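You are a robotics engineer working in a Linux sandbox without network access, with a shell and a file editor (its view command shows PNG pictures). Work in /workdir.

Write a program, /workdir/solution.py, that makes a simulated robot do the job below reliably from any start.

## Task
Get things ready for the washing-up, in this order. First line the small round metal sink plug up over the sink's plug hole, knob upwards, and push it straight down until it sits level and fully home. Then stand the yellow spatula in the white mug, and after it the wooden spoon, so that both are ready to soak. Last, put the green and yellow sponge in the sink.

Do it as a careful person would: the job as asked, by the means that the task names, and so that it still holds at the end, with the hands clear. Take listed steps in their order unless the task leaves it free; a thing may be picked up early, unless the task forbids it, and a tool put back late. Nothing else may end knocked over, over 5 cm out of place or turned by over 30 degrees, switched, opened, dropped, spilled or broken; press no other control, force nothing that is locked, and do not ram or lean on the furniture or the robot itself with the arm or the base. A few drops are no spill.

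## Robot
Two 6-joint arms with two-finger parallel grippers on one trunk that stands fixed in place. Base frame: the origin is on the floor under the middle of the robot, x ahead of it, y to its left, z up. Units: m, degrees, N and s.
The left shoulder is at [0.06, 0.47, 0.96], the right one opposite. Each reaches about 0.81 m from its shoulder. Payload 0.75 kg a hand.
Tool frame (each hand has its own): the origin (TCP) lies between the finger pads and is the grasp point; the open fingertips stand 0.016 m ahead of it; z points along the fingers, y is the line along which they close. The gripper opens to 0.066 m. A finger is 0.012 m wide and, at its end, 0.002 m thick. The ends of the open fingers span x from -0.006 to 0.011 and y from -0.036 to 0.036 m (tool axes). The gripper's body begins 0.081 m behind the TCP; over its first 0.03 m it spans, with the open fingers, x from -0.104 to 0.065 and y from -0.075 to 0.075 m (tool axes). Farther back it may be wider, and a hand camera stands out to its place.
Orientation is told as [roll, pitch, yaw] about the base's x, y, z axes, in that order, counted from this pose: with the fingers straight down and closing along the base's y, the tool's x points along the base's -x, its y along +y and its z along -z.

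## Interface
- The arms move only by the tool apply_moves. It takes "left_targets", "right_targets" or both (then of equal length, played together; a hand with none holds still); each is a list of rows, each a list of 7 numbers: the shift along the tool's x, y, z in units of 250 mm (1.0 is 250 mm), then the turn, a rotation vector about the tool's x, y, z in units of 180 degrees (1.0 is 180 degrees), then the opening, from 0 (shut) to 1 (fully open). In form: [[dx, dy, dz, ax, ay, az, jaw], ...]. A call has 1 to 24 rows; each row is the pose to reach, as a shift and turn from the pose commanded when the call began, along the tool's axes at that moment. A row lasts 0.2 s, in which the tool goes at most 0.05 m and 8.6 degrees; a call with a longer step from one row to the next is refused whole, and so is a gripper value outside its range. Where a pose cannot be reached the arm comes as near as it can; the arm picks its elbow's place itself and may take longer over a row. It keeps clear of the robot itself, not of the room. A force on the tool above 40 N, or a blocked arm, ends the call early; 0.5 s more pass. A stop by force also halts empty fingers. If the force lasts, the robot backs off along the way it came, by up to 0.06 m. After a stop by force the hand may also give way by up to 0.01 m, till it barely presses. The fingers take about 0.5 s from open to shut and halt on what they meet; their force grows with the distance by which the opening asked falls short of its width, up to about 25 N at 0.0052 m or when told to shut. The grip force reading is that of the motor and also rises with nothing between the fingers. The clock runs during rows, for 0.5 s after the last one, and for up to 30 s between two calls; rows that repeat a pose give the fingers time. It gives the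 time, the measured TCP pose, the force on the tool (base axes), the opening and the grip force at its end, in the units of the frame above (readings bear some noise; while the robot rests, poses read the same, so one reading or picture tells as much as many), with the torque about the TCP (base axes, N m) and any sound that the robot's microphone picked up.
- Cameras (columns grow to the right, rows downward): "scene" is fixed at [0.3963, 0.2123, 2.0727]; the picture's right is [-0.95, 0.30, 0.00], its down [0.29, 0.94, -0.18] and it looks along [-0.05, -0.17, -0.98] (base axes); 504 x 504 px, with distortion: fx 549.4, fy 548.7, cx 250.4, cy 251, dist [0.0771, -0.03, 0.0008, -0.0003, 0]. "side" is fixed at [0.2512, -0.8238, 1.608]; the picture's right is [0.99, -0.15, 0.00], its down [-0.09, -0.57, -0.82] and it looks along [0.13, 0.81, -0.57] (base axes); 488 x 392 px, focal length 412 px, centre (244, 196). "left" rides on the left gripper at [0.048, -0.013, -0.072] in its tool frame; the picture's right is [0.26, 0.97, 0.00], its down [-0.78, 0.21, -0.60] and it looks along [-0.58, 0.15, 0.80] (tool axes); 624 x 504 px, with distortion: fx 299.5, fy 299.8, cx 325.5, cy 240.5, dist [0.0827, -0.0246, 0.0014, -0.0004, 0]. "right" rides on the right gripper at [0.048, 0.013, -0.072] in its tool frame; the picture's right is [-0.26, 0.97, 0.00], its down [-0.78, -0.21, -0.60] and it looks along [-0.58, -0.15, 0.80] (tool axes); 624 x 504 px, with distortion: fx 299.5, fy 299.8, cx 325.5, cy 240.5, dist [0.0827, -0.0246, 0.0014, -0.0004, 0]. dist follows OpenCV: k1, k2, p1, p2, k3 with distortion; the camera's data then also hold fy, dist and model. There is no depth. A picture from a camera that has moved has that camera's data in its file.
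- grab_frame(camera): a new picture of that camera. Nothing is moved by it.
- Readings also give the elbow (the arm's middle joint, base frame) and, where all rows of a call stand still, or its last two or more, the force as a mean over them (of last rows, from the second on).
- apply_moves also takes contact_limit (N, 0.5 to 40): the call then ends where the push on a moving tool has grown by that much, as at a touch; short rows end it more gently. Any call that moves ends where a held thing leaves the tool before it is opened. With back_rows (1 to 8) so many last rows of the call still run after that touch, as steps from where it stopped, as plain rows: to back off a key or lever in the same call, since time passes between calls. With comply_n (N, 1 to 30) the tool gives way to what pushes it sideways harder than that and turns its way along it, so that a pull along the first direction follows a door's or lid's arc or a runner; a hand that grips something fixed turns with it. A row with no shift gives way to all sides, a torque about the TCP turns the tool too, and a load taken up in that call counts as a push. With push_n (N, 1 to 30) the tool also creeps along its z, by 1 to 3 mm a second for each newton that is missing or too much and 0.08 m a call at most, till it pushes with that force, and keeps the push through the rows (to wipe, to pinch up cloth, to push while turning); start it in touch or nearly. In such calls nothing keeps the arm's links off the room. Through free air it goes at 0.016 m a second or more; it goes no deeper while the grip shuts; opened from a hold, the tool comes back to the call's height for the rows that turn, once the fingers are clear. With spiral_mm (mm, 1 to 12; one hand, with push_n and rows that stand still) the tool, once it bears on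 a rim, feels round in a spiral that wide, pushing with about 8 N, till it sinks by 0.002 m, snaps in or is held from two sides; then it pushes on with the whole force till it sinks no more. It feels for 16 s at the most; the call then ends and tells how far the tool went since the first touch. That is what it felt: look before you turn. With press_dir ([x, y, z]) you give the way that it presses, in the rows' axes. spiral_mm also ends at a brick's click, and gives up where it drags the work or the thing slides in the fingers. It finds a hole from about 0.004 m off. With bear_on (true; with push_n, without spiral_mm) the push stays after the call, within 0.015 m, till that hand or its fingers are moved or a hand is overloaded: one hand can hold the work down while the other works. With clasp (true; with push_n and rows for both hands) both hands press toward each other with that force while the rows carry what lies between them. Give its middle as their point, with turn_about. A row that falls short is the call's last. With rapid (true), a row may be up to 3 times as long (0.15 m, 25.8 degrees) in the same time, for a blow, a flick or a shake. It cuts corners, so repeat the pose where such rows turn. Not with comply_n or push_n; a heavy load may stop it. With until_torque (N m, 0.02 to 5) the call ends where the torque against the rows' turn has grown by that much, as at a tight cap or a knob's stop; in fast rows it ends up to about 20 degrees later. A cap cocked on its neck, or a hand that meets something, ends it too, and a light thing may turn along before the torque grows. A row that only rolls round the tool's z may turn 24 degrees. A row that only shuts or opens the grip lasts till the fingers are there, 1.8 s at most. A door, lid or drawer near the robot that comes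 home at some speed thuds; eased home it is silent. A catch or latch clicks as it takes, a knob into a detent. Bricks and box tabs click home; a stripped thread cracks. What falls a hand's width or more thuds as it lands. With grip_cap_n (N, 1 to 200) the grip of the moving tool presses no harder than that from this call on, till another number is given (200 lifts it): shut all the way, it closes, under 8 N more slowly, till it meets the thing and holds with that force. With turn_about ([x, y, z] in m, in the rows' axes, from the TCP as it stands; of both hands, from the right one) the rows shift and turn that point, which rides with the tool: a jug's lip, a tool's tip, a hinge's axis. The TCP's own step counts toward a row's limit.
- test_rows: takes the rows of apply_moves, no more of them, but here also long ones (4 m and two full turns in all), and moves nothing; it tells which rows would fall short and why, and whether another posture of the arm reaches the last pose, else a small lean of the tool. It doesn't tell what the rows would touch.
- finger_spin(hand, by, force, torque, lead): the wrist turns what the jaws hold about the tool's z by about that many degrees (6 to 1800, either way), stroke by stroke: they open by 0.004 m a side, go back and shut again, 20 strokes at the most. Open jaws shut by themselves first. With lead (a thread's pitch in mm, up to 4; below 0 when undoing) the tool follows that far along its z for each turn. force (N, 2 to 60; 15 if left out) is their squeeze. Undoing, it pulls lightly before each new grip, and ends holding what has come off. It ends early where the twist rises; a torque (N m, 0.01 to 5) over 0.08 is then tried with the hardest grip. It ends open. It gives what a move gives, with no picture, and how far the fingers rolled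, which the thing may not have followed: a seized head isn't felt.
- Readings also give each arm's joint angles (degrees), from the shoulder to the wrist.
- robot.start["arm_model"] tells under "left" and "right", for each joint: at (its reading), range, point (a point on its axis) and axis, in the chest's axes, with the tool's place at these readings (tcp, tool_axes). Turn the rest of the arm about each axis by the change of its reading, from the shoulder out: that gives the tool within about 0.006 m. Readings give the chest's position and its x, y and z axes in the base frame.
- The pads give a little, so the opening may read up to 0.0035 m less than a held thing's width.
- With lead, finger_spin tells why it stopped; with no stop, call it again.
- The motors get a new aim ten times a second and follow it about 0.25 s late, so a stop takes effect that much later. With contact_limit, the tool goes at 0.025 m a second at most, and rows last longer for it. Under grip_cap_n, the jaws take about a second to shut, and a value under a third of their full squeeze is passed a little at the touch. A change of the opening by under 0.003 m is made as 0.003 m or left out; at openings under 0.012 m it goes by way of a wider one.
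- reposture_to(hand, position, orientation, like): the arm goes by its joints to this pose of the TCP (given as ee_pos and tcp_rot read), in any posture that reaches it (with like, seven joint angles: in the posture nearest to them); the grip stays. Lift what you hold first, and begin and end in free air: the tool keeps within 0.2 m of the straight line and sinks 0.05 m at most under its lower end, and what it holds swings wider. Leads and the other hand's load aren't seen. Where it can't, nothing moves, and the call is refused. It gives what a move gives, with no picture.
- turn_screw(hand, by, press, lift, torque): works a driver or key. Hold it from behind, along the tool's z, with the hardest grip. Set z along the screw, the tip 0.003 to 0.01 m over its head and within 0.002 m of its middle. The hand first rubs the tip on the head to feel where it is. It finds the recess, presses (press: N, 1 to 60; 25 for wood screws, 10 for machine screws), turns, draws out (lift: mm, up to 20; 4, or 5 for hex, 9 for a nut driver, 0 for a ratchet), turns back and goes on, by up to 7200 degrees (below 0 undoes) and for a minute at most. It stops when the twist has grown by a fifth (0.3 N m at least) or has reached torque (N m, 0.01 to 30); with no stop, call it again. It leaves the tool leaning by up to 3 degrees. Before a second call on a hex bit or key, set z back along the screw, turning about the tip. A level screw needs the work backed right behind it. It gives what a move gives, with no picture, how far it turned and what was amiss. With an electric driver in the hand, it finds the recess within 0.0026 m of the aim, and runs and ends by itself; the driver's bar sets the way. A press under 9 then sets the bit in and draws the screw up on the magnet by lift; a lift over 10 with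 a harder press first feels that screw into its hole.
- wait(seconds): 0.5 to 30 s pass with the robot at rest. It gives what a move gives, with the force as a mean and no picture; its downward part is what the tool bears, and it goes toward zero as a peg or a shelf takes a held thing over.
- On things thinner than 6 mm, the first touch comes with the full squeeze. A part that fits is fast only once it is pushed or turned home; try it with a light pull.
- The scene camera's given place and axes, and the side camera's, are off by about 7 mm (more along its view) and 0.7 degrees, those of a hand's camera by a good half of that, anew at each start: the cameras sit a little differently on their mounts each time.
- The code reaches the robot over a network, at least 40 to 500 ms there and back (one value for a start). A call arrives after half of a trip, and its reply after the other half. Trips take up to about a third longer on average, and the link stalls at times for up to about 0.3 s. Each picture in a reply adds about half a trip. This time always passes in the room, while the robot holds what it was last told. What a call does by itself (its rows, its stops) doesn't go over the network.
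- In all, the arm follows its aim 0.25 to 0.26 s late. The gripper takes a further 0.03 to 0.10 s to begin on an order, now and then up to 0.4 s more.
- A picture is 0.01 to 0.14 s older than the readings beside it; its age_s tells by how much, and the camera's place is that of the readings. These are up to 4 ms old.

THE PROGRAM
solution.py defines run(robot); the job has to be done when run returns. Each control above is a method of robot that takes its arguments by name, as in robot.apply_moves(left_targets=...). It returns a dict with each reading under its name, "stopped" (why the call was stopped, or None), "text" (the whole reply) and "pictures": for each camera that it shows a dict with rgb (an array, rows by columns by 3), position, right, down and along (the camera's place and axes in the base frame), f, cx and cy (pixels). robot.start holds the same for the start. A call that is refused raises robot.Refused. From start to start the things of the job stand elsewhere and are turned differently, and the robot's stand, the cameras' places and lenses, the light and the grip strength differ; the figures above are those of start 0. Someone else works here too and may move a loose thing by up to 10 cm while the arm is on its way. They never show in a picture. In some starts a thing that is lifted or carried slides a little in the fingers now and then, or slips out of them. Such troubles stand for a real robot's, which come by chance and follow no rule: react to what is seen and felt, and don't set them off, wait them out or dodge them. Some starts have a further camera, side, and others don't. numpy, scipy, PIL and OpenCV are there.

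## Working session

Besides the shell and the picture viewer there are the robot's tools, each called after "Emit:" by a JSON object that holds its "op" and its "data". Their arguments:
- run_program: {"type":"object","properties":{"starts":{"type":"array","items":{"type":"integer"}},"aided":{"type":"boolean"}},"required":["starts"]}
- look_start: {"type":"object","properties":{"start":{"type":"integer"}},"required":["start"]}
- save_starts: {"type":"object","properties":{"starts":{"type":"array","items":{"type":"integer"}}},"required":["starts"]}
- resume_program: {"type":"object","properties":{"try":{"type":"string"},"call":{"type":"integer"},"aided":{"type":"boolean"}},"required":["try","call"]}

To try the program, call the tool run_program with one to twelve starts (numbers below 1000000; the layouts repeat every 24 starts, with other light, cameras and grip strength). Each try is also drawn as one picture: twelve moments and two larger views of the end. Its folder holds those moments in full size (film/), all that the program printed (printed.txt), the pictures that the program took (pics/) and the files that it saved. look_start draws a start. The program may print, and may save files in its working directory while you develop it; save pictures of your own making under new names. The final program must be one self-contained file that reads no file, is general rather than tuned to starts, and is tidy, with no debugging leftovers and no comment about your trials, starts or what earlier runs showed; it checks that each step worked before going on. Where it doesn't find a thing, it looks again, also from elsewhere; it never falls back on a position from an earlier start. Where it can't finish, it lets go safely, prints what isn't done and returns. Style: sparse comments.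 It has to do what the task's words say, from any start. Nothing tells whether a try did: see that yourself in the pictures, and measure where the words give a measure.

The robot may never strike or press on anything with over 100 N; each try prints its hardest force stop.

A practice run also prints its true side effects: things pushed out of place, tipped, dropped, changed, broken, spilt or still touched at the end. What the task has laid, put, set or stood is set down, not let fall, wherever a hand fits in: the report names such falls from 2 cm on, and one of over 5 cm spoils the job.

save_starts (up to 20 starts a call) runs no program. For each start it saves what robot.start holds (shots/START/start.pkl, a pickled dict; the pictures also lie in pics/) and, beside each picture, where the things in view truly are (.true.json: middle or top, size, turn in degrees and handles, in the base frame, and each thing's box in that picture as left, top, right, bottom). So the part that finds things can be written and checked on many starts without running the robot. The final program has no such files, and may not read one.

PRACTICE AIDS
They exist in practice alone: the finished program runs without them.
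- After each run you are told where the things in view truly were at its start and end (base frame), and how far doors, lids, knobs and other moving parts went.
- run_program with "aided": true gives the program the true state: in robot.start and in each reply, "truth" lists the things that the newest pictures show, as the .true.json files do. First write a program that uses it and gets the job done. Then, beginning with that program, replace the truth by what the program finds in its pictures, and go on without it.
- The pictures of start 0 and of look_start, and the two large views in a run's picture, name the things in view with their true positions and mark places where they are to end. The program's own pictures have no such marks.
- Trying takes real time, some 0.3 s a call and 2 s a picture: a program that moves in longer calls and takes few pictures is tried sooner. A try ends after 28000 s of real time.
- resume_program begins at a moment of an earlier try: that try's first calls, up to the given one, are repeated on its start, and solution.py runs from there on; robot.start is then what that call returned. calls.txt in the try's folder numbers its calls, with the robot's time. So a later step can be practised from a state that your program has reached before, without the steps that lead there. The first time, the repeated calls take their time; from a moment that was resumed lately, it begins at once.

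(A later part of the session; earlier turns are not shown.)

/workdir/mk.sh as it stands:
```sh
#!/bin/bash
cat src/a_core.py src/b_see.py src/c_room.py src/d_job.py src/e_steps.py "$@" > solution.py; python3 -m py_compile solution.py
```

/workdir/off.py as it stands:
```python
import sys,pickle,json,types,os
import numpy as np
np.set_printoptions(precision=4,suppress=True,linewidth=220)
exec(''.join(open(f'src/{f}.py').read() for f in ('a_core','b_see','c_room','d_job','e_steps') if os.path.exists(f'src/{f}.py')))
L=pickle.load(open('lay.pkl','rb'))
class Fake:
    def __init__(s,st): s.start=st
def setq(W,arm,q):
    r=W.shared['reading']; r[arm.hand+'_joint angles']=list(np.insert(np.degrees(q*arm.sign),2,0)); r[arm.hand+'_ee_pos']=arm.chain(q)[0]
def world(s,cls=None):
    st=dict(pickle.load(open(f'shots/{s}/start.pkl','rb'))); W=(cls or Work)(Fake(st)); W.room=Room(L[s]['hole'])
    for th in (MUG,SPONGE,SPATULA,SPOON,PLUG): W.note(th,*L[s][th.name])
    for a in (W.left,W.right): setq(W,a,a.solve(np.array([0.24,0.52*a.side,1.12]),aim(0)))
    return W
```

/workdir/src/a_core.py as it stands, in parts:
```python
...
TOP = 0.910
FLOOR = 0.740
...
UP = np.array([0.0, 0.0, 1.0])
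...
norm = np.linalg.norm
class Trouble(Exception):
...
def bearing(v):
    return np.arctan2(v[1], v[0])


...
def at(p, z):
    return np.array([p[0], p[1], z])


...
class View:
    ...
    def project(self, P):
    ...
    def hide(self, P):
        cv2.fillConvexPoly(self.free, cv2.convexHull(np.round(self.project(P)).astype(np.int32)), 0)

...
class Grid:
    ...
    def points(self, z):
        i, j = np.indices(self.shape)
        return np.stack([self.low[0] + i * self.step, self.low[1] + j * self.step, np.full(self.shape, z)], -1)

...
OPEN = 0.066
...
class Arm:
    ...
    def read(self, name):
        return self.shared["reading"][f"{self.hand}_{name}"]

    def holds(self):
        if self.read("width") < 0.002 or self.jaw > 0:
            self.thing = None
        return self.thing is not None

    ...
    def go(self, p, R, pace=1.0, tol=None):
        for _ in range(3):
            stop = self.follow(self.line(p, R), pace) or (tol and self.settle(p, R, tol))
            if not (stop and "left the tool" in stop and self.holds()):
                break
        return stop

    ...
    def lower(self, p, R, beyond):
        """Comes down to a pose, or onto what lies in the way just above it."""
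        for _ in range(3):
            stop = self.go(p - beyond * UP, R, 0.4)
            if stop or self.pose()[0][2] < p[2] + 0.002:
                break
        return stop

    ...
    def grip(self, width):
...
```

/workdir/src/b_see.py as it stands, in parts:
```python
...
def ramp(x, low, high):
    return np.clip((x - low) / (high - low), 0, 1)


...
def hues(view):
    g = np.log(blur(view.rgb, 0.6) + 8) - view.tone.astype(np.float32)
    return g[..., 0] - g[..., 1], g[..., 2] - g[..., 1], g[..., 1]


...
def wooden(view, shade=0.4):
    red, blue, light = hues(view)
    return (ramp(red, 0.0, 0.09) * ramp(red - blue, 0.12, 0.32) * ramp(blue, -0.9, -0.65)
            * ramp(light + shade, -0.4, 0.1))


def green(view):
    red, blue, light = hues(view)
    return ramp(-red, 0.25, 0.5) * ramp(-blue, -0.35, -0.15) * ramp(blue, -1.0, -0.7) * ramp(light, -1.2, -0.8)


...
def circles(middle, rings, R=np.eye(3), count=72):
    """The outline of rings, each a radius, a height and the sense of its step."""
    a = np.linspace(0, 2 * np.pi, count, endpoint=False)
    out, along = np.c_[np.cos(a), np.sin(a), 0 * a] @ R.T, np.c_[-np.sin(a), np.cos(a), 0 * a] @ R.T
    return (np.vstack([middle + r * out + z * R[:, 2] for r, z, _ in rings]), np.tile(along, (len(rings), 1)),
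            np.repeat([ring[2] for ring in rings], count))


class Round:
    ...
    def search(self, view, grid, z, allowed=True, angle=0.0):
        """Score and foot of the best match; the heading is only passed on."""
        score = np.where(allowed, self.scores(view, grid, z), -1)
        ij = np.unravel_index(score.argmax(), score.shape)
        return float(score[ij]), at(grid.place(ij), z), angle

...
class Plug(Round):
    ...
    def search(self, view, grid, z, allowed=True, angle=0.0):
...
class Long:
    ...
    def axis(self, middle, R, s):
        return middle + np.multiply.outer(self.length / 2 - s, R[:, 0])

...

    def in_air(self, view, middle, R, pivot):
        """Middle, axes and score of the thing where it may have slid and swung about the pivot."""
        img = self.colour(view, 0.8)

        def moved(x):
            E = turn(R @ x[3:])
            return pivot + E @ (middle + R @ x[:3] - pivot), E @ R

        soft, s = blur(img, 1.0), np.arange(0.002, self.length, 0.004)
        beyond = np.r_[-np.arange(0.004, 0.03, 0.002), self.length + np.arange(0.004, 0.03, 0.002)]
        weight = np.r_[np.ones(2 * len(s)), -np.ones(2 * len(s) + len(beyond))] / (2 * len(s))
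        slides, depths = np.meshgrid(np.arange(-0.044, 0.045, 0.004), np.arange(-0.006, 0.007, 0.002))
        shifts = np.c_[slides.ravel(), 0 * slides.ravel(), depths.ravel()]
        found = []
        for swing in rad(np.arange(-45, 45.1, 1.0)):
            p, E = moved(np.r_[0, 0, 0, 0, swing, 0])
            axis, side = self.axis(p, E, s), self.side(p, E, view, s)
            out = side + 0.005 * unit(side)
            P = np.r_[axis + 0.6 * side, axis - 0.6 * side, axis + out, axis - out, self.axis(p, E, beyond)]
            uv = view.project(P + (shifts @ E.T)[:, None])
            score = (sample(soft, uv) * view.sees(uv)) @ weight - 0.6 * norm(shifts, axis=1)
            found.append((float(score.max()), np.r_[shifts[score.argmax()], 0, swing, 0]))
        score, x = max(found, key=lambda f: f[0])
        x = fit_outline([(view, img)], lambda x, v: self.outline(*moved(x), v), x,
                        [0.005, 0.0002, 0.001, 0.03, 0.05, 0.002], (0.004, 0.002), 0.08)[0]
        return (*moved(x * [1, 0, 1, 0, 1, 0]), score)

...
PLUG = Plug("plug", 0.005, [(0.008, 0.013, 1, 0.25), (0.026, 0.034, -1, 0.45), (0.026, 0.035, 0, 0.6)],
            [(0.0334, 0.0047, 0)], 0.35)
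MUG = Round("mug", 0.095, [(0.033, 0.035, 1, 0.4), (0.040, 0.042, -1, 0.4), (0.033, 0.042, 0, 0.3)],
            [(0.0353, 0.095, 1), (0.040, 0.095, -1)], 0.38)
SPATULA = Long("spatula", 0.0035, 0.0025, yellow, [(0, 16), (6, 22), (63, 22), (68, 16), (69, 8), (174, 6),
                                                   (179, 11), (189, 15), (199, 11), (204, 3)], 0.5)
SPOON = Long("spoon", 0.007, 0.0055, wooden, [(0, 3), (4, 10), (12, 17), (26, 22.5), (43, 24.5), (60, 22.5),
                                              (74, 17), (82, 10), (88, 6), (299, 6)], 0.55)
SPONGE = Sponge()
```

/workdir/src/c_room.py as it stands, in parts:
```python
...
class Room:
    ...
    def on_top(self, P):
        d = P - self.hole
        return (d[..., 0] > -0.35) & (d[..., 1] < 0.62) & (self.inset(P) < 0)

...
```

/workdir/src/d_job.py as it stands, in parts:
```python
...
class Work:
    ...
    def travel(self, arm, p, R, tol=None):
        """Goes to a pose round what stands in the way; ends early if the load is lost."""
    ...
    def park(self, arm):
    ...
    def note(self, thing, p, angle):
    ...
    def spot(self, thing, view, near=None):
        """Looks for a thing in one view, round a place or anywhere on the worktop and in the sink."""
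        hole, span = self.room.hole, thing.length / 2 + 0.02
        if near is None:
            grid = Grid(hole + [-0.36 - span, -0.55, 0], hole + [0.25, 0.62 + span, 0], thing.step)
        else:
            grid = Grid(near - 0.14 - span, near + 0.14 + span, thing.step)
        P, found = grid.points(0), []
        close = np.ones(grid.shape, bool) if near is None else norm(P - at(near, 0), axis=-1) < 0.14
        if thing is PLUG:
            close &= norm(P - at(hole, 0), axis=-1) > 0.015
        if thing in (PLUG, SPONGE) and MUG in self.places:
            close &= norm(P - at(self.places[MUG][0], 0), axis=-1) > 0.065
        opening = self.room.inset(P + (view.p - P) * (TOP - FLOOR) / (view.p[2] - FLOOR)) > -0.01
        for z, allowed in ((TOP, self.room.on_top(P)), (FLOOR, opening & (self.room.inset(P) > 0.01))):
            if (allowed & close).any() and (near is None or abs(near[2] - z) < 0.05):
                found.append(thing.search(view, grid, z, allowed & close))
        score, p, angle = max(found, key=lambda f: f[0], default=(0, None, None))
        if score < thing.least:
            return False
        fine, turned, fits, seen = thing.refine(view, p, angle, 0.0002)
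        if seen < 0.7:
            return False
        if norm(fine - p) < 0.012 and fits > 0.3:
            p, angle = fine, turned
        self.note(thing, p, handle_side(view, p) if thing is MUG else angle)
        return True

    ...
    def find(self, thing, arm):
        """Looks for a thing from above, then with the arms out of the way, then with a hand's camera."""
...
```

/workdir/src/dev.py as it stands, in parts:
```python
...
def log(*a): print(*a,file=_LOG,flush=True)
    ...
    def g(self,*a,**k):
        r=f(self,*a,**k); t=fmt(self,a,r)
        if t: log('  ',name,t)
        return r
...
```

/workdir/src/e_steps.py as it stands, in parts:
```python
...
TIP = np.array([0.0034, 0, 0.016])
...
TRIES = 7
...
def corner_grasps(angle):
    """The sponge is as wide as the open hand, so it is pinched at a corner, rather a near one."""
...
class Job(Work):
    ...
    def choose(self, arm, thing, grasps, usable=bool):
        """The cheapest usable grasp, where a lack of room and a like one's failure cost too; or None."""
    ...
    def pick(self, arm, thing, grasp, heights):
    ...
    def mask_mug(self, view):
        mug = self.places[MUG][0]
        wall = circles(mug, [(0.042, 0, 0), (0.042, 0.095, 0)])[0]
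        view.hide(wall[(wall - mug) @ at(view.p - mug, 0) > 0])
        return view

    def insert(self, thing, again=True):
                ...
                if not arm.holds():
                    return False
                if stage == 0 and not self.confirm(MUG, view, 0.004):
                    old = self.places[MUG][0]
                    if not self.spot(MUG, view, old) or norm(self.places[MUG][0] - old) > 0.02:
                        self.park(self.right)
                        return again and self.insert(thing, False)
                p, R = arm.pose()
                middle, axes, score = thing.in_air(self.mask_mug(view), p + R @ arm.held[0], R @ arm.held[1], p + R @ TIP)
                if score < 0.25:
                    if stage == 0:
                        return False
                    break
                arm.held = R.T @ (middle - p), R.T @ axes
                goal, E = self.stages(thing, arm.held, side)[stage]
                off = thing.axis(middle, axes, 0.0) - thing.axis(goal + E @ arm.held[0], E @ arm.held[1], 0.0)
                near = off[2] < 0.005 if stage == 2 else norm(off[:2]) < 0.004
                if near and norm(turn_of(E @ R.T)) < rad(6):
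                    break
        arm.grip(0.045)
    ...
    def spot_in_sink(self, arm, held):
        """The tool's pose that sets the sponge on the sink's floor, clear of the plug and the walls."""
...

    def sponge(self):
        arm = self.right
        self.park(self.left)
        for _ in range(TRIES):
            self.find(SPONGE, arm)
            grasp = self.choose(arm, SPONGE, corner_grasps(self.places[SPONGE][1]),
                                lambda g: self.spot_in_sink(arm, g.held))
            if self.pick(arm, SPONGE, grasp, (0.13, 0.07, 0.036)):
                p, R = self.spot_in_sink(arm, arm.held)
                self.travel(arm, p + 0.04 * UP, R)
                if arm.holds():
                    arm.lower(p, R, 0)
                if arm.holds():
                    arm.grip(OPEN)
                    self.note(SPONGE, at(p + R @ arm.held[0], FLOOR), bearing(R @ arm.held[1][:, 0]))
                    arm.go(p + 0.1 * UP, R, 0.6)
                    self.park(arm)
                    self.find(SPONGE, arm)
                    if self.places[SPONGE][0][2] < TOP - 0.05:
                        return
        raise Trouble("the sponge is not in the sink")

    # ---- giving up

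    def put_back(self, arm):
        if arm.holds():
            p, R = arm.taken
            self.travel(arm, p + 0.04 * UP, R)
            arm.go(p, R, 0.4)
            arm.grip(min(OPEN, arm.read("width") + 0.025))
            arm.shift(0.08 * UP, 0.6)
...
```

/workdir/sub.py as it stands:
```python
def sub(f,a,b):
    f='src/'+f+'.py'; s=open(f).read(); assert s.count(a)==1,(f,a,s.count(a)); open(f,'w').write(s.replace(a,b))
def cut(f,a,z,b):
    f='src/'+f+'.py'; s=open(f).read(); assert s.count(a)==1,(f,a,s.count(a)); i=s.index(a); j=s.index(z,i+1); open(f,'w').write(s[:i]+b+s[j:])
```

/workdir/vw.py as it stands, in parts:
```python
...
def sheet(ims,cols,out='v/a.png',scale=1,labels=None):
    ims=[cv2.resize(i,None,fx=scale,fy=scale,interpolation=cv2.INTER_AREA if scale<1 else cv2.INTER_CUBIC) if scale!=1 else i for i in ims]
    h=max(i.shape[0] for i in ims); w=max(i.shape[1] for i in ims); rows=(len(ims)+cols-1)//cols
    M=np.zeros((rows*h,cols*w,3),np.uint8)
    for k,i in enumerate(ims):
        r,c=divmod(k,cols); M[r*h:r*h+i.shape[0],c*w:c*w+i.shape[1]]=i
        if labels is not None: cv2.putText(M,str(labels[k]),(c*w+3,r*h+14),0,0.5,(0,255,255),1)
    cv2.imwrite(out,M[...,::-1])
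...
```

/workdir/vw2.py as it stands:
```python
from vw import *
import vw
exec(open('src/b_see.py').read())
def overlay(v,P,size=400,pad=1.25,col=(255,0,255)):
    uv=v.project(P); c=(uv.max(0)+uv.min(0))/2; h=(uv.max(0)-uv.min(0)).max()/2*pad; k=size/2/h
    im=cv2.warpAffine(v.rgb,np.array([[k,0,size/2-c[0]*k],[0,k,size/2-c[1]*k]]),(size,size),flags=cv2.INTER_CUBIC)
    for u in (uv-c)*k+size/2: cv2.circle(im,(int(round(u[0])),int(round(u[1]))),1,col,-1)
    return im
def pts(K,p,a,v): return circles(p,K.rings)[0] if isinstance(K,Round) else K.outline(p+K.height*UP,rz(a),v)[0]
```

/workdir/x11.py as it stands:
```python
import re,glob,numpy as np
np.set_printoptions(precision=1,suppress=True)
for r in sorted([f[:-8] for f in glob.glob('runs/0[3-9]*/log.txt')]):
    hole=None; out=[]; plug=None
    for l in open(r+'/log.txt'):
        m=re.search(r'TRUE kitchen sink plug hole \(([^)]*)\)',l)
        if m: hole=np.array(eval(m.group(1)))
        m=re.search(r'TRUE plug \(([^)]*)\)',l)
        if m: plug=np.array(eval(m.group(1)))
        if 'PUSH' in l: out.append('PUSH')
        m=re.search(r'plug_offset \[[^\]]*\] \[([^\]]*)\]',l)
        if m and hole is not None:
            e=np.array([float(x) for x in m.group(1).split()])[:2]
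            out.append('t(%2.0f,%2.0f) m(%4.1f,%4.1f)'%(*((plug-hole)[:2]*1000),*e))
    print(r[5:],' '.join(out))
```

View /workdir/v/a.png

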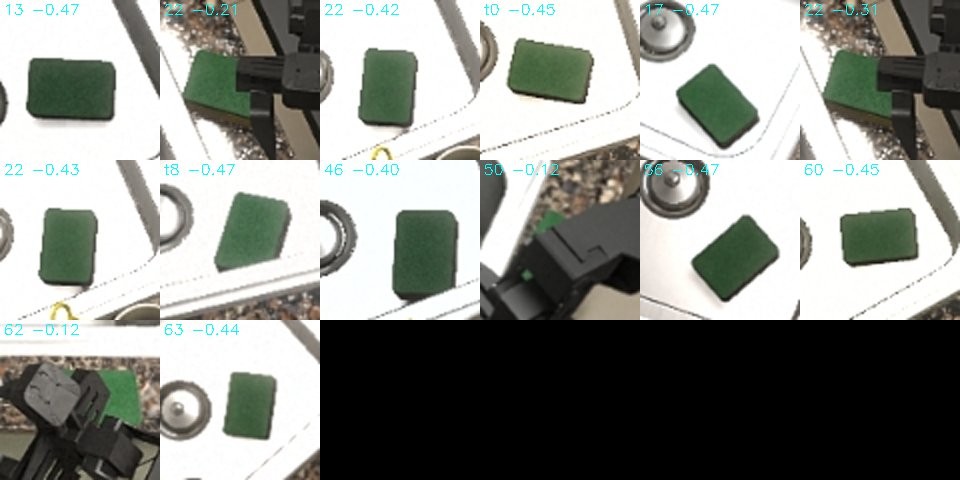

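```bash
cd /workdir && python3 - <<'EOF'
from sub import *
sub('b_see',"ramp(-red, 0.25, 0.5) *","ramp(-red, 0.25, 0.38) *")
sub('d_job',"""        if thing in (PLUG, SPONGE) and MUG in self.places:
""","""        if thing is SPONGE and SPATULA in self.room.loose and SPATULA not in self.places:
            view.hide(np.vstack([circles(at(post, post[4]), [(post[2] + 0.01, 0, 0)])[0]
                                 for post in np.r_[self.room.loose[SPATULA], self.room.loose[MUG][:1]]]))
        if thing in (PLUG, SPONGE) and MUG in self.places:
""")
EOF
cat > y5.py <<'EOF'
from off import *
import glob,re
from vw import load as _load
def load(f):
    return _load(f,View)
res=[]
for run in sorted(glob.glob('runs/03[2-9]_*')):
    fs=sorted(glob.glob(run+'/view_*.pkl'))
    if not fs: continue
    txt=open(run+'/log.txt').read(); T=[np.array(eval(x)) for x in re.findall(r'TRUE sponge \(([^)]*)\)',txt)]
    if not T or 'TRUE kitchen' not in txt: continue
    hole=np.array([float(x) for x in re.search(r'refine plug hole \[([^\]]*)\]',txt).group(1).split()])
    sc=[int(x) for x in re.findall(r'view (\d+) scene',txt)]
    room=Room(hole); row=[]
    for k,t in ((sc[0],T[0]),(sc[-1],T[-1])):
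        v=load(fs[k]); v.tone=load(fs[sc[-1]]).tone
        grid=Grid(hole+[-0.43,-0.55,0],hole+[0.25,0.69,0],0.003); P=grid.points(0)
        z=FLOOR if t[2]<0.8 else TOP
        near=norm(P-at(t,0),axis=-1)<0.04
        a=SPONGE.looks[0].search(v,grid,z,near)[0]
        b=SPONGE.looks[0].search(v,grid,TOP,room.on_top(P)&(norm(P-at(t,0),axis=-1)>0.13))[0]
        row+=[a,b]
    res.append(row)
res=np.array(res); print(len(res)); print(np.percentile(res,[0,10,50,90,100],axis=0).T)
EOF
time python3 y5.py
```

```text
40
[[0.9653 0.9859 0.9935 0.997  0.9985]
 [0.1366 0.1367 0.1374 0.2348 0.2636]
 [0.8365 0.9057 0.9833 0.9952 0.9991]
 [0.1366 0.1369 0.1376 0.2385 0.2639]]
real	2m16.029s
user	2m16.102s
sys	0m0.185s
```

```bash
cd /workdir && awk '/choose spoon/{f=1} f' runs/037_start69/log.txt | grep -E "TRUE|in_air|in_mug|insert|stands|grip|mv l" | cut -c1-150 | sed -n 8,40p; python3 x11.py | grep -E "^037" | cut -c1-150
```

```text
      TRUE wooden spoon (0.273, 0.138, 0.96) -88.0 2
    mv l 212.9 n 22 to [0.4357 0.1059 1.2138] err [-1.6  2.3  5.5] 0.8 q [-59   6  75  52  61 121] F [ 1 -3  8] w 0.0105 
      TRUE wooden spoon (0.442, 0.103, 1.197) -149.0 89
      TRUE wooden spoon (0.443, 0.103, 1.195) -162.0 89
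   in_air spoon 0.28 tip [0.4444 0.1034 1.0448] up [0.0317 0.0033 0.9995] moved [-7.1  0.   0.4] -1.4
    mv l 223.3 n 1 to [0.4373 0.1016 1.2038] err [ 0.  -0.3  1.8] 0.6 q [-59   6  78  55  59 117] F [ 1 -4  7] w 0.0105 
      TRUE wooden spoon (0.443, 0.098, 1.187) -39.0 91
   in_air spoon 0.32 tip [0.4494 0.0981 1.0364] up [0.0039 0.0075 1.    ] moved [0. 0. 0.] 0.0
    mv l 227.9 n 4 to [0.4368 0.1017 1.1378] err [-0.3  0.1  0.6] 0.3 q [-60   6  91  64  53 104] F [ 1 -2  6] w 0.0105 
      TRUE wooden spoon (0.443, 0.099, 1.121) -2.0 91
   in_air spoon 0.39 tip [0.4513 0.1    0.9454] up [-0.0154  0.0003  0.9999] moved [26.1  0.   0.8] 0.7
    mv l 232.5 n 3 to [0.408  0.1062 1.1027] err [ 2.5  0.2 -1.7] 0.4 q [-64   5 105  84  55  80] F [ 10 -15   0] w 0.0105 
      TRUE spatula (0.484, 0.09, 1.003) -17.0 56
      TRUE mug (0.459, 0.115, 0.957) 73.0 0
      TRUE wooden spoon (0.417, 0.104, 1.089) -6.0 100
   in_air spoon 0.39 tip [0.4533 0.1007 0.9155] up [-0.1753  0.0206  0.9843] moved [ 0.  -0.  -0.7] 0.4
   grip left (0.045,) -> 0.0451 force 0.2
    mv l 238.3 n 4 to [0.3395 0.1145 1.1154] err [ 0.4 -0.9 -3.4] 0.3 q [-74  -2 111  80  65  81] F [  6 -13  -2] w 0.0451 
   insert => True
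      TRUE spatula (0.486, 0.089, 1.008) -18.0 61
      TRUE wooden spoon (0.471, 0.05, 1.043) 117.0 61
   in_mug spoon 1.00 tip [-20.  24.   7.] lean 34 toward -62
   stands => True
    mv l 251.9 n 23 to [0.2388 0.519  1.1213] err [-1.1 -1.   1.3] 1.2 q [ 18 -32 107  -4 105  23] F [  1   0 -10] w 0.0661 
   grip right (0,) -> 0.0063 force 23.2
      TRUE sponge (0.471, -0.193, 0.756) None None
037_start60 t( 2, 3) m(-1.0, 1.1) PUSH t( 1, 3) m(-0.4, 1.8)
037_start61 t(-3, 2) m(-2.8, 0.7) PUSH t(-2, 2) m(-0.9, 1.9)
037_start62 t(-2,-2) m(-2.3,-2.9) t(-1, 0) m(-1.1,-1.2) PUSH t(-1, 0) m(-1.2,-1.0)
037_start63 t(-3, 0) m(-2.1, 0.3) PUSH t(-1, 1) m(-1.5,-0.9)
037_start64 t(11, 1) m( 6.3, 0.5) t( 9, 1) m( 4.5, 0.5) t( 7, 2) m( 2.9, 2.1) t( 6, 1) m( 3.9, 2.4) PUSH t( 2,-2) m( 2.2,-1.7)
037_start65 t(-2,-2) m(-2.8,-1.9) PUSH t(-2,-1) m(-3.8,-1.6) t(-2,-2) m(-1.9,-1.4) PUSH t(-1,-1) m(-2.3,-1.8)
037_start66 t(-1,-2) m(-2.1,-2.1) PUSH t( 2, 0) m( 0.7,-0.3)
037_start67 t( 1,-1) m( 1.2, 0.6) PUSH t( 1,-1) m( 1.0,-0.5)
037_start68 t(-1, 1) m(-1.7, 1.3) PUSH t( 0, 1) m(-0.4, 1.3)
037_start69 t( 3,-1) m( 1.2,-0.6) PUSH t( 4, 0) m( 2.6,-0.1)
037_start70 t(-1, 0) m( 0.5, 0.8) PUSH t( 0, 0) m(-0.1,-0.6)
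037_start71 t(-1,-1) m(-2.0,-0.8) PUSH t( 0,-1) m(-0.9,-1.4)
```

```bash
cd /workdir && awk '/choose spoon/{f=1} f' runs/037_start69/log.txt | grep -B12 -E "in_air" | grep -E "view|in_air" | cut -c1-60; cat > y6.py <<'EOF'
from vw2 import *
import re
txt=open('runs/037_start69/log.txt').read(); txt=txt[txt.index('choose spoon'):]
ks=[int(k) for k in re.findall(r'view (\d+) right',txt)][:4]
g3=lambda a:np.repeat((a*255).astype(np.uint8)[...,None],3,2)
V=[load('runs/037_start69/view_%03d.pkl'%k) for k in ks[1:3]]
for v in V:
    v.tone=load('runs/037_start69/view_%03d.pkl'%ks[0]).tone if not hasattr(v,'tone') else v.tone
    red,blue,light=hues(v); c=np.array(v.truth['wooden spoon'][0])
    for dz in (-0.1,-0.05,0.0,0.06,0.1,0.14):
        uv=v.project(np.array([0.4494,0.099,c[2]+dz])).round().astype(int); print(dz,uv,v.rgb[uv[1],uv[0]],[round(float(a[uv[1],uv[0]]),2) for a in (red,blue,light)])
sheet([v.rgb for v in V]+[g3(wooden(v,0.8)) for v in V],2)
EOF
python3 y6.py
```

```text
  view 33 left t 214.2  fixed False tcp [0.436  0.1059 1.213
  view 34 right t 220.8  fixed True tcp [ 0.3467 -0.0674  1.
   in_air spoon 0.28 tip [0.4444 0.1034 1.0448] up [0.0317 0
  view 35 right t 224.6  fixed True tcp [ 0.3468 -0.067   1.
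   in_air spoon 0.32 tip [0.4494 0.0981 1.0364] up [0.0039 0
  view 36 right t 229.1  fixed True tcp [ 0.347  -0.0665  1.
   in_air spoon 0.39 tip [0.4513 0.1    0.9454] up [-0.0154 
  view 37 right t 233.8  fixed True tcp [ 0.3473 -0.0663  1.
   in_air spoon 0.39 tip [0.4533 0.1007 0.9155] up [-0.1753 
-0.1 [411 329] [71 47 22] [0.24, -0.43, -0.32]
-0.05 [469 320] [163 129  78] [0.14, -0.35, 0.46]
0.0 [547 308] [65 70 68] [-0.14, 0.11, -0.09]Traceback (most recent call last):
  File "/workdir/y6.py", line 11, in <module>
    uv=v.project(np.array([0.4494,0.099,c[2]+dz])).round().astype(int); print(dz,uv,v.rgb[uv[1],uv[0]],[round(float(a[uv[1],uv[0]]),2) for a in (red,blue,light)])
                                                                                    ~~~~~^^^^^^^^^^^^^
IndexError: index 680 is out of bounds for axis 1 with size 624
```

View /workdir/v/a.png

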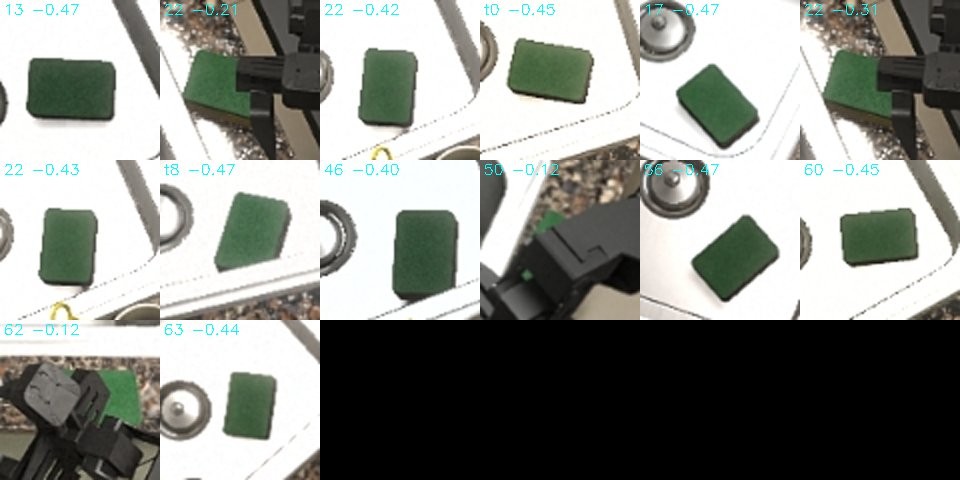

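```bash
cd /workdir && cat > y6.py <<'EOF'
from vw2 import *
g3=lambda a:np.repeat((a*255).astype(np.uint8)[...,None],3,2)
V=[load('runs/037_start69/view_%03d.pkl'%k) for k in (35,36)]
sheet([v.rgb for v in V]+[g3(wooden(v,0.8)) for v in V],2,scale=0.8)
EOF
python3 y6.py; grep -h -o -E "in_air (spoon|spatula) [0-9.]+" runs/03[2-9]*/log.txt | python3 -c "
import sys,numpy as np
d={}
for l in sys.stdin: a=l.split(); d.setdefault(a[1],[]).append(float(a[2]))
for k,v in d.items(): print(k,len(v),np.percentile(v,[0,2,10,50,90]))"; grep -E "in_air" runs/03[2-9]*/log.txt | python3 -c "
import sys,re
for l in sys.stdin:
    m=re.search(r'in_air (\w+) (\S+) tip \[([^\]]*)\].*moved \[([^\]]*)\] (\S+)',l); mv=[float(x) for x in m.group(4).split()]
    if abs(mv[0])>8: print(l[5:17],m.group(1),m.group(2),'tipz',m.group(3).split()[2],mv,m.group(5))"
```

```text
spatula 146 [0.39  0.419 0.44  0.54  0.7  ]
spoon 155 [0.28   0.2908 0.32   0.42   0.63  ]
032_start0/l spoon 0.59 tipz 0.9618 [10.1, -0.0, 0.3] 0.2
032_start16/ spoon 0.48 tipz 1.0442 [-8.9, -0.0, 0.2] -0.6
033_start40/ spatula 0.74 tipz 1.0291 [8.6, -0.0, -8.7] 4.6
033_start42/ spoon 0.61 tipz 0.9549 [15.8, -0.0, -0.1] -0.3
033_start42/ spoon 0.67 tipz 0.9313 [-14.7, -0.0, -0.1] 1.1
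033_start47/ spoon 0.48 tipz 1.0492 [-9.2, -0.0, 2.0] -0.7
036_start48/ spoon 0.65 tipz 0.9547 [17.9, -0.0, -0.3] 0.3
036_start48/ spoon 0.67 tipz 0.9329 [-17.5, 0.0, 0.1] 1.0
036_start50/ spatula 0.79 tipz 1.0182 [14.0, -0.0, 0.3] 1.1
036_start51/ spoon 0.28 tipz 1.0487 [-8.5, -0.0, -4.2] 7.3
037_start60/ spoon 0.39 tipz 0.954 [16.8, 0.0, 0.4] 0.5
037_start61/ spatula 0.71 tipz 1.0257 [9.8, 0.0, -4.0] 2.8
037_start66/ spoon 0.54 tipz 1.0435 [-8.2, 0.0, 0.5] -0.7
037_start66/ spoon 0.69 tipz 0.9576 [11.7, 0.0, -0.0] 0.4
037_start67/ spoon 0.67 tipz 0.9585 [10.8, -0.0, -0.1] 0.5
037_start68/ spatula 0.45 tipz 1.02 [16.0, -0.0, -6.4] 3.4
037_start69/ spoon 0.39 tipz 0.9454 [26.1, 0.0, 0.8] 0.7
037_start70/ spatula 0.49 tipz 1.0291 [11.3, -0.0, -1.8] 2.9
037_start71/ spoon 0.62 tipz 0.9471 [21.4, 0.0, 0.3] 0.3
037_start71/ spoon 0.65 tipz 0.9293 [-15.4, 0.0, -0.1] 0.0
```

View /workdir/v/a.png

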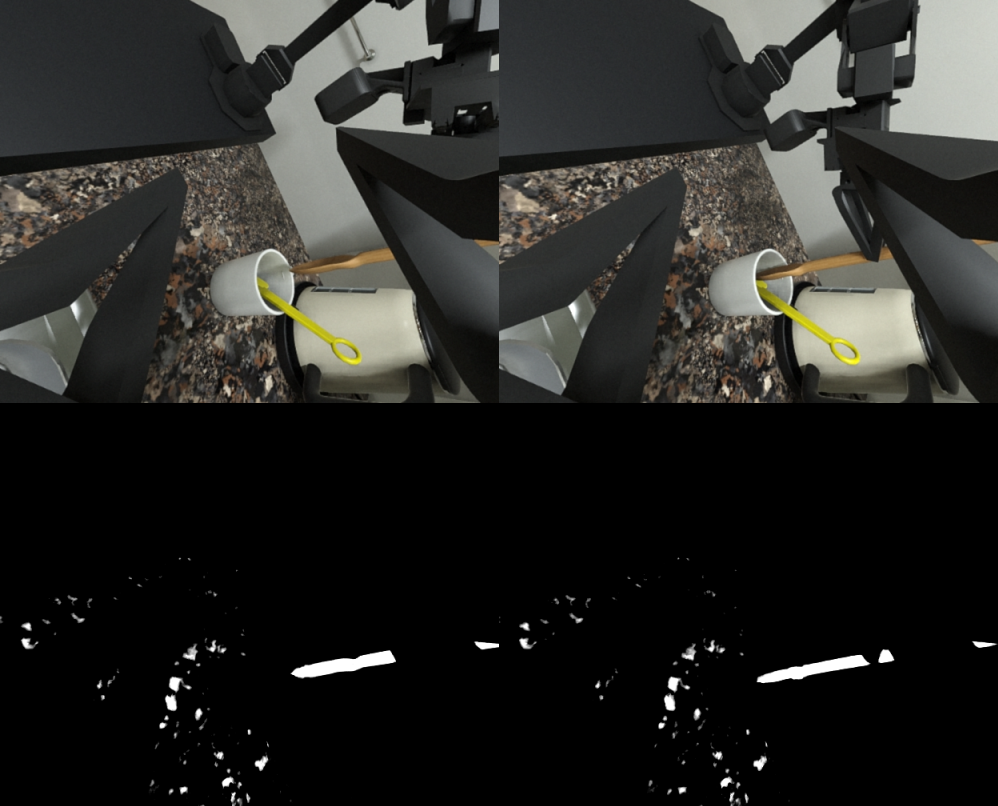

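```bash
cd /workdir && python3 - <<'EOF'
from sub import *
sub('b_see','''    def in_air(self, view, middle, R, pivot):
        """Middle, axes and score of the thing where it may have slid and swung about the pivot."""''','''    def in_air(self, view, middle, R, pivot, slide):
        """Middle, axes and score of the thing where it may have slid so far and swung about the pivot."""''')
sub('b_see',"np.arange(-0.044, 0.045, 0.004), np","np.arange(-slide, slide + 0.001, 0.004), np")
sub('b_see',"[0.005, 0.0002, 0.001, 0.03, 0.05, 0.002]","[0.0002 + slide / 9, 0.0002, 0.001, 0.03, 0.05, 0.002]")
sub('e_steps',"""                middle, axes, score = thing.in_air(self.mask_mug(view), p + R @ arm.held[0], R @ arm.held[1], p + R @ TIP)
                if score < 0.25:
""","""                middle, axes, score = thing.in_air(self.mask_mug(view), p + R @ arm.held[0], R @ arm.held[1],
                                                   p + R @ TIP, 0.0 if stage else 0.044)
                if score < 0.18:
""")
EOF
cat > y7.py <<'EOF'
from off import *
import glob,re
from vw import load as _load
out=[]
for run in sorted(glob.glob('runs/03[3-9]_*')):
    try: txt=open(run+'/log.txt').read()
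    except Exception: continue
    m=re.search(r'view (\d+) right[^\n]*\n(?:(?!  view)[^\n]*\n)*?   in_air spatula',txt)
    if not m: continue
    v=_load(run+'/view_%03d.pkl'%int(m.group(1)),View); p,R=v.other; h=v.held[0]
    E=R@h[1]; tip=SPATULA.axis(p+R@h[0],E,0.0); mid=tip-E[:,0]*SPOON.length/2
    out.append(SPOON.in_air(v,mid,E,tip-E[:,0]*0.17,0.044)[2])
print(len(out),np.sort(out).round(2))
EOF
python3 y7.py
```

```text
32 [-0.   -0.   -0.   -0.   -0.   -0.   -0.   -0.   -0.   -0.   -0.    0.    0.    0.    0.    0.    0.    0.    0.    0.    0.    0.    0.    0.    0.    0.    0.    0.    0.01  0.01  0.01  0.01]
```

```bash
cd /workdir && python3 - <<'EOF'
from sub import *
sub('e_steps',"if score < 0.18:","if score < 0.15:")
cut('e_steps',"    def sponge(self):","    # ---- giving up","""    def lay(self, arm):
        p, R = self.spot_in_sink(arm, arm.held)
        self.travel(arm, p + 0.04 * UP, R)
        if arm.holds():
            arm.lower(p, R, 0)
        if not arm.holds():
            return False
        arm.grip(OPEN)
        self.note(SPONGE, at(p + R @ arm.held[0], FLOOR), bearing(R @ arm.held[1][:, 0]))
        arm.go(p + 0.1 * UP, R, 0.6)
        self.park(arm)
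        return True

    def sponge(self):
        arm, laid = self.right, False
        self.park(self.left)
        for _ in range(TRIES + 1):
            self.find(SPONGE, arm)
            foot, angle = self.places[SPONGE]
            grasp = self.choose(arm, SPONGE, corner_grasps(angle), lambda g: self.spot_in_sink(arm, g.held))
            if foot[2] < TOP - 0.05 and (laid or grasp is None or norm(foot - self.room.hole) < 0.09):
                return
            laid = self.pick(arm, SPONGE, grasp, (0.13, 0.07, 0.036)) and self.lay(arm)
        raise Trouble("the sponge is not in the sink")

""")
EOF
cat > src/exp15.py <<'EOF'

_lay=Job.lay; _n=[0]
def _lay2(self,arm):
    r=_lay(self,arm); _n[0]+=1
    return r and _n[0]>1
Job.lay=_lay2
EOF
./mk.sh src/dev.py src/exp15.py && echo ok
```

```text
ok
```

Emit:
{"op": "run_program", "data": {"starts": [60,61,69,73,75], "aided": true}}

```text
start 60: the program ran to its end; ended at 336 s after 204 calls; force stops 0; side effects: none; picture: runs/038_start60/film.png
truly, at the start (base frame, m): plug middle [0.323, -0.152, 0.923], turned -105.0 degrees; kitchen sink plug hole top [0.623, -0.211, 0.74], turned -90.0 degrees; spatula middle [0.4, 0.267, 0.913], turned -90.0 degrees; mug middle [0.456, 0.081, 0.957], turned -152.0 degrees; wooden spoon middle [0.321, 0.123, 0.918], turned 83.0 degrees; sponge middle [0.334, -0.281, 0.926]; sink bowl inside top [0.593, -0.211, 0.74], turned -90.0 degrees; kettle lid middle [0.671, 0.264, 1.125], turned to -0.0 degrees (shut 0.0, open 82.0); kettle switch middle [0.573, 0.212, 0.948], turned to 0.0 degrees (shut 0.0, open 14.0)
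truly, at the end (base frame, m): plug middle [0.622, -0.211, 0.753], turned -130.0 degrees; kitchen sink plug hole top [0.623, -0.211, 0.74], turned -90.0 degrees; spatula middle [0.506, 0.082, 1.012], turned -13.0 degrees; mug middle [0.456, 0.081, 0.957], turned -152.0 degrees; wooden spoon middle [0.428, 0.105, 1.062], turned -21.0 degrees; sponge middle [0.504, -0.149, 0.756]; sink bowl inside top [0.593, -0.211, 0.74], turned -90.0 degrees; milk pan middle [0.414, -0.832, 1.007], turned 160.0 degrees
truly, parts that move: kettle lid turns from 0 (shut) to 82 (open) degrees: -0 at the start, -0 to -0 on the way, -0 at the end; kettle switch turns from 0 (shut) to 14 (open) degrees: 0 at the start, 0 to 0 on the way, 0 at the end; top kitchen unit drawer slides from 0 (shut) to 475 (open) mm: 0 at the start, 0 to 0 on the way, 0 at the end; tap spout turns from 0 (shut) to 60 (open) degrees: 0 at the start, 0 to 0 on the way, 0 at the end; second kitchen unit drawer slides from 0 (shut) to 475 (open) mm: 0 at the start, 0 to 0 on the way, 0 at the end; kitchen unit sink cupboard door turns from 0 (shut) to 94 (open) degrees: 0 at the start, 0 to 0 on the way, 0 at the end; third kitchen unit drawer slides from 0 (shut) to 475 (open) mm: 0 at the start, 0 to 0 on the way, 0 at the end; wall cupboard light button slides from 0 (shut) to 2 (open) mm: -0 at the start, -0 to -0 on the way, -0 at the end
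All done.

start 61: the program ran to its end; ended at 384 s after 214 calls; force stops 0; side effects: none; picture: runs/038_start61/film.png
truly, at the start (base frame, m): plug middle [0.365, -0.081, 0.923], turned 166.0 degrees; kitchen sink plug hole top [0.673, -0.211, 0.74], turned -90.0 degrees; spatula middle [0.427, 0.357, 0.913], turned -173.0 degrees; mug middle [0.55, 0.208, 0.957], turned 90.0 degrees; wooden spoon middle [0.44, 0.146, 0.918], turned 79.0 degrees; sponge middle [0.386, -0.278, 0.927]; sink bowl inside top [0.643, -0.211, 0.74], turned -90.0 degrees
truly, at the end (base frame, m): plug middle [0.67, -0.21, 0.753], turned 136.0 degrees; kitchen sink plug hole top [0.673, -0.211, 0.74], turned -90.0 degrees; spatula middle [0.585, 0.188, 1.011], turned -2.0 degrees; mug middle [0.55, 0.208, 0.957], turned 90.0 degrees; wooden spoon middle [0.506, 0.194, 1.063], turned -8.0 degrees; sponge middle [0.551, -0.171, 0.756]; sink bowl inside top [0.643, -0.211, 0.74], turned -90.0 degrees; milk pan middle [0.464, -0.832, 1.007], turned 160.0 degrees
truly, parts that move: kettle switch turns from 0 (shut) to 14 (open) degrees: 0 at the start, 0 to 0 on the way, 0 at the end; top kitchen unit drawer slides from 0 (shut) to 475 (open) mm: 0 at the start, 0 to 0 on the way, 0 at the end; tap spout turns from 0 (shut) to 60 (open) degrees: 0 at the start, 0 to 0 on the way, 0 at the end; tap lever turns from 0 (shut) to 40 (open) degrees: 0 at the start, 0 to 0 on the way, 0 at the end; second kitchen unit drawer slides from 0 (shut) to 475 (open) mm: 0 at the start, 0 to 0 on the way, 0 at the end; kitchen unit sink cupboard door turns from 0 (shut) to 94 (open) degrees: 0 at the start, 0 to 0 on the way, 0 at the end; kettle lid turns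 from 0 (shut) to 82 (open) degrees: -0 at the start, -0 to -0 on the way, -0 at the end
All done.

start 69: the program ran to its end; ended at 376 s after 213 calls; force stops 0; side effects: none; picture: runs/038_start69/film.png
truly, at the start (base frame, m): plug middle [0.287, -0.16, 0.925], turned 168.0 degrees; kitchen sink plug hole top [0.573, -0.26, 0.74], turned -90.0 degrees; spatula middle [0.35, 0.218, 0.913], turned -90.0 degrees; mug middle [0.459, 0.116, 0.957], turned 74.0 degrees; wooden spoon middle [0.272, 0.137, 0.918], turned -88.0 degrees; sponge middle [0.273, -0.359, 0.926]; sink bowl inside top [0.543, -0.26, 0.74], turned -90.0 degrees; kettle lid middle [0.621, 0.215, 1.125], turned to -0.0 degrees (shut 0.0, open 82.0); tap spout middle [0.7, -0.26, 1.182], turned to 0.0 degrees (shut 0.0, open 60.0)
truly, at the end (base frame, m): plug middle [0.569, -0.262, 0.753], turned 137.0 degrees; kitchen sink plug hole top [0.573, -0.26, 0.74], turned -90.0 degrees; spatula middle [0.488, 0.091, 1.013], turned -13.0 degrees; mug middle [0.459, 0.116, 0.957], turned 74.0 degrees; wooden spoon middle [0.409, 0.112, 1.061], turned -18.0 degrees; sponge middle [0.472, -0.192, 0.756]; sink bowl inside top [0.543, -0.26, 0.74], turned -90.0 degrees; milk pan middle [0.364, -0.882, 1.007], turned 160.0 degrees
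truly, parts that move: kettle lid turns from 0 (shut) to 82 (open) degrees: -0 at the start, -0 to -0 on the way, -0 at the end; tap spout turns from 0 (shut) to 60 (open) degrees: 0 at the start, 0 to 0 on the way, 0 at the end; kettle switch turns from 0 (shut) to 14 (open) degrees: 0 at the start, 0 to 0 on the way, 0 at the end; top kitchen unit drawer slides from 0 (shut) to 475 (open) mm: 0 at the start, 0 to 0 on the way, 0 at the end; tap lever turns from 0 (shut) to 40 (open) degrees: 0 at the start, 0 to 0 on the way, 0 at the end; second kitchen unit drawer slides from 0 (shut) to 475 (open) mm: 0 at the start, 0 to 0 on the way, 0 at the end; kitchen unit sink cupboard door turns from 0 (shut) to 94 (open) degrees: 0 at the start, 0 to 0 on the way, 0 at the end
All done.

start 73: the program ran to its end; ended at 354 s after 232 calls; force stops 0; side effects: none; picture: runs/038_start73/film.png
truly, at the start (base frame, m): plug middle [0.366, -0.044, 0.923], turned -104.0 degrees; kitchen sink plug hole top [0.673, -0.16, 0.74], turned -90.0 degrees; spatula middle [0.486, 0.394, 0.913], turned -180.0 degrees; mug middle [0.52, 0.189, 0.957], turned 123.0 degrees; wooden spoon middle [0.361, 0.181, 0.918], turned 90.0 degrees; sponge middle [0.366, -0.314, 0.926]; sink bowl inside top [0.643, -0.16, 0.74], turned -90.0 degrees; milk pan middle [0.464, -0.782, 1.007], turned 160.0 degrees; kettle switch middle [0.623, 0.263, 0.948], turned to 0.0 degrees (shut 0.0, open 14.0); kettle lid middle [0.721, 0.315, 1.125], turned to -0.0 degrees (shut 0.0, open 82.0)
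truly, at the end (base frame, m): plug middle [0.674, -0.16, 0.753], turned -125.0 degrees; kitchen sink plug hole top [0.673, -0.16, 0.74], turned -90.0 degrees; spatula middle [0.564, 0.17, 1.012], turned -7.0 degrees; mug middle [0.52, 0.189, 0.957], turned 123.0 degrees; wooden spoon middle [0.486, 0.178, 1.063], turned -6.0 degrees; sponge middle [0.574, -0.096, 0.756]; sink bowl inside top [0.643, -0.16, 0.74], turned -90.0 degrees; milk pan middle [0.464, -0.782, 1.007], turned 160.0 degrees
truly, parts that move: kettle switch turns from 0 (shut) to 14 (open) degrees: 0 at the start, 0 to 0 on the way, 0 at the end; kettle lid turns from 0 (shut) to 82 (open) degrees: -0 at the start, -0 to -0 on the way, -0 at the end; top kitchen unit drawer slides from 0 (shut) to 475 (open) mm: 0 at the start, 0 to 0 on the way, 0 at the end; tap spout turns from 0 (shut) to 60 (open) degrees: 0 at the start, 0 to 0 on the way, 0 at the end; tap lever turns from 0 (shut) to 40 (open) degrees: 0 at the start, 0 to 0 on the way, 0 at the end; second kitchen unit drawer slides from 0 (shut) to 475 (open) mm: 0 at the start, 0 to 0 on the way, 0 at the end; kitchen unit sink cupboard door turns from 0 (shut) to 94 (open) degrees: 0 at the start, 0 to 0 on the way, 0 at the end; third kitchen unit drawer slides from 0 (shut) to 475 (open) mm: 0 at the start, 0 to 0 on the way, 0 at the end
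All done.

start 75: the program ran to its end; ended at 308 s after 189 calls; force stops 0; side effects: none; picture: runs/038_start75/film.png
truly, at the start (base frame, m): plug middle [0.261, -0.051, 0.923], turned -79.0 degrees; kitchen sink plug hole top [0.573, -0.211, 0.74], turned -90.0 degrees; spatula middle [0.351, 0.293, 0.913], turned 95.0 degrees; mug middle [0.45, 0.208, 0.957], turned 90.0 degrees; wooden spoon middle [0.261, 0.155, 0.918], turned 91.0 degrees; sponge middle [0.263, -0.38, 0.926]; sink bowl inside top [0.543, -0.211, 0.74], turned -90.0 degrees; kettle lid middle [0.621, 0.264, 1.125], turned to -0.0 degrees (shut 0.0, open 82.0); tap spout middle [0.7, -0.211, 1.182], turned to 0.0 degrees (shut 0.0, open 60.0); kettle switch middle [0.523, 0.212, 0.948], turned to 0.0 degrees (shut 0.0, open 14.0); kettle middle [0.62, 0.236, 1.024], turned -90.0 degrees
truly, at the end (base frame, m): plug middle [0.571, -0.21, 0.753], turned -118.0 degrees; kitchen sink plug hole top [0.573, -0.211, 0.74], turned -90.0 degrees; spatula middle [0.482, 0.177, 1.013], turned -21.0 degrees; mug middle [0.45, 0.207, 0.957], turned 89.0 degrees; wooden spoon middle [0.404, 0.198, 1.062], turned -14.0 degrees; sponge middle [0.471, -0.146, 0.756]; sink bowl inside top [0.543, -0.211, 0.74], turned -90.0 degrees; milk pan middle [0.364, -0.832, 1.007], turned 160.0 degrees
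truly, parts that move: kettle lid turns from 0 (shut) to 82 (open) degrees: -0 at the start, -0 to -0 on the way, -0 at the end; tap spout turns from 0 (shut) to 60 (open) degrees: 0 at the start, 0 to 0 on the way, 0 at the end; kettle switch turns from 0 (shut) to 14 (open) degrees: 0 at the start, 0 to 0 on the way, 0 at the end; top kitchen unit drawer slides from 0 (shut) to 475 (open) mm: 0 at the start, 0 to 0 on the way, 0 at the end; tap lever turns from 0 (shut) to 40 (open) degrees: 0 at the start, 0 to 0 on the way, 0 at the end; second kitchen unit drawer slides from 0 (shut) to 475 (open) mm: 0 at the start, 0 to 0 on the way, 0 at the end; kitchen unit sink cupboard door turns from 0 (shut) to 94 (open) degrees: 0 at the start, 0 to 0 on the way, 0 at the end
All done.
```

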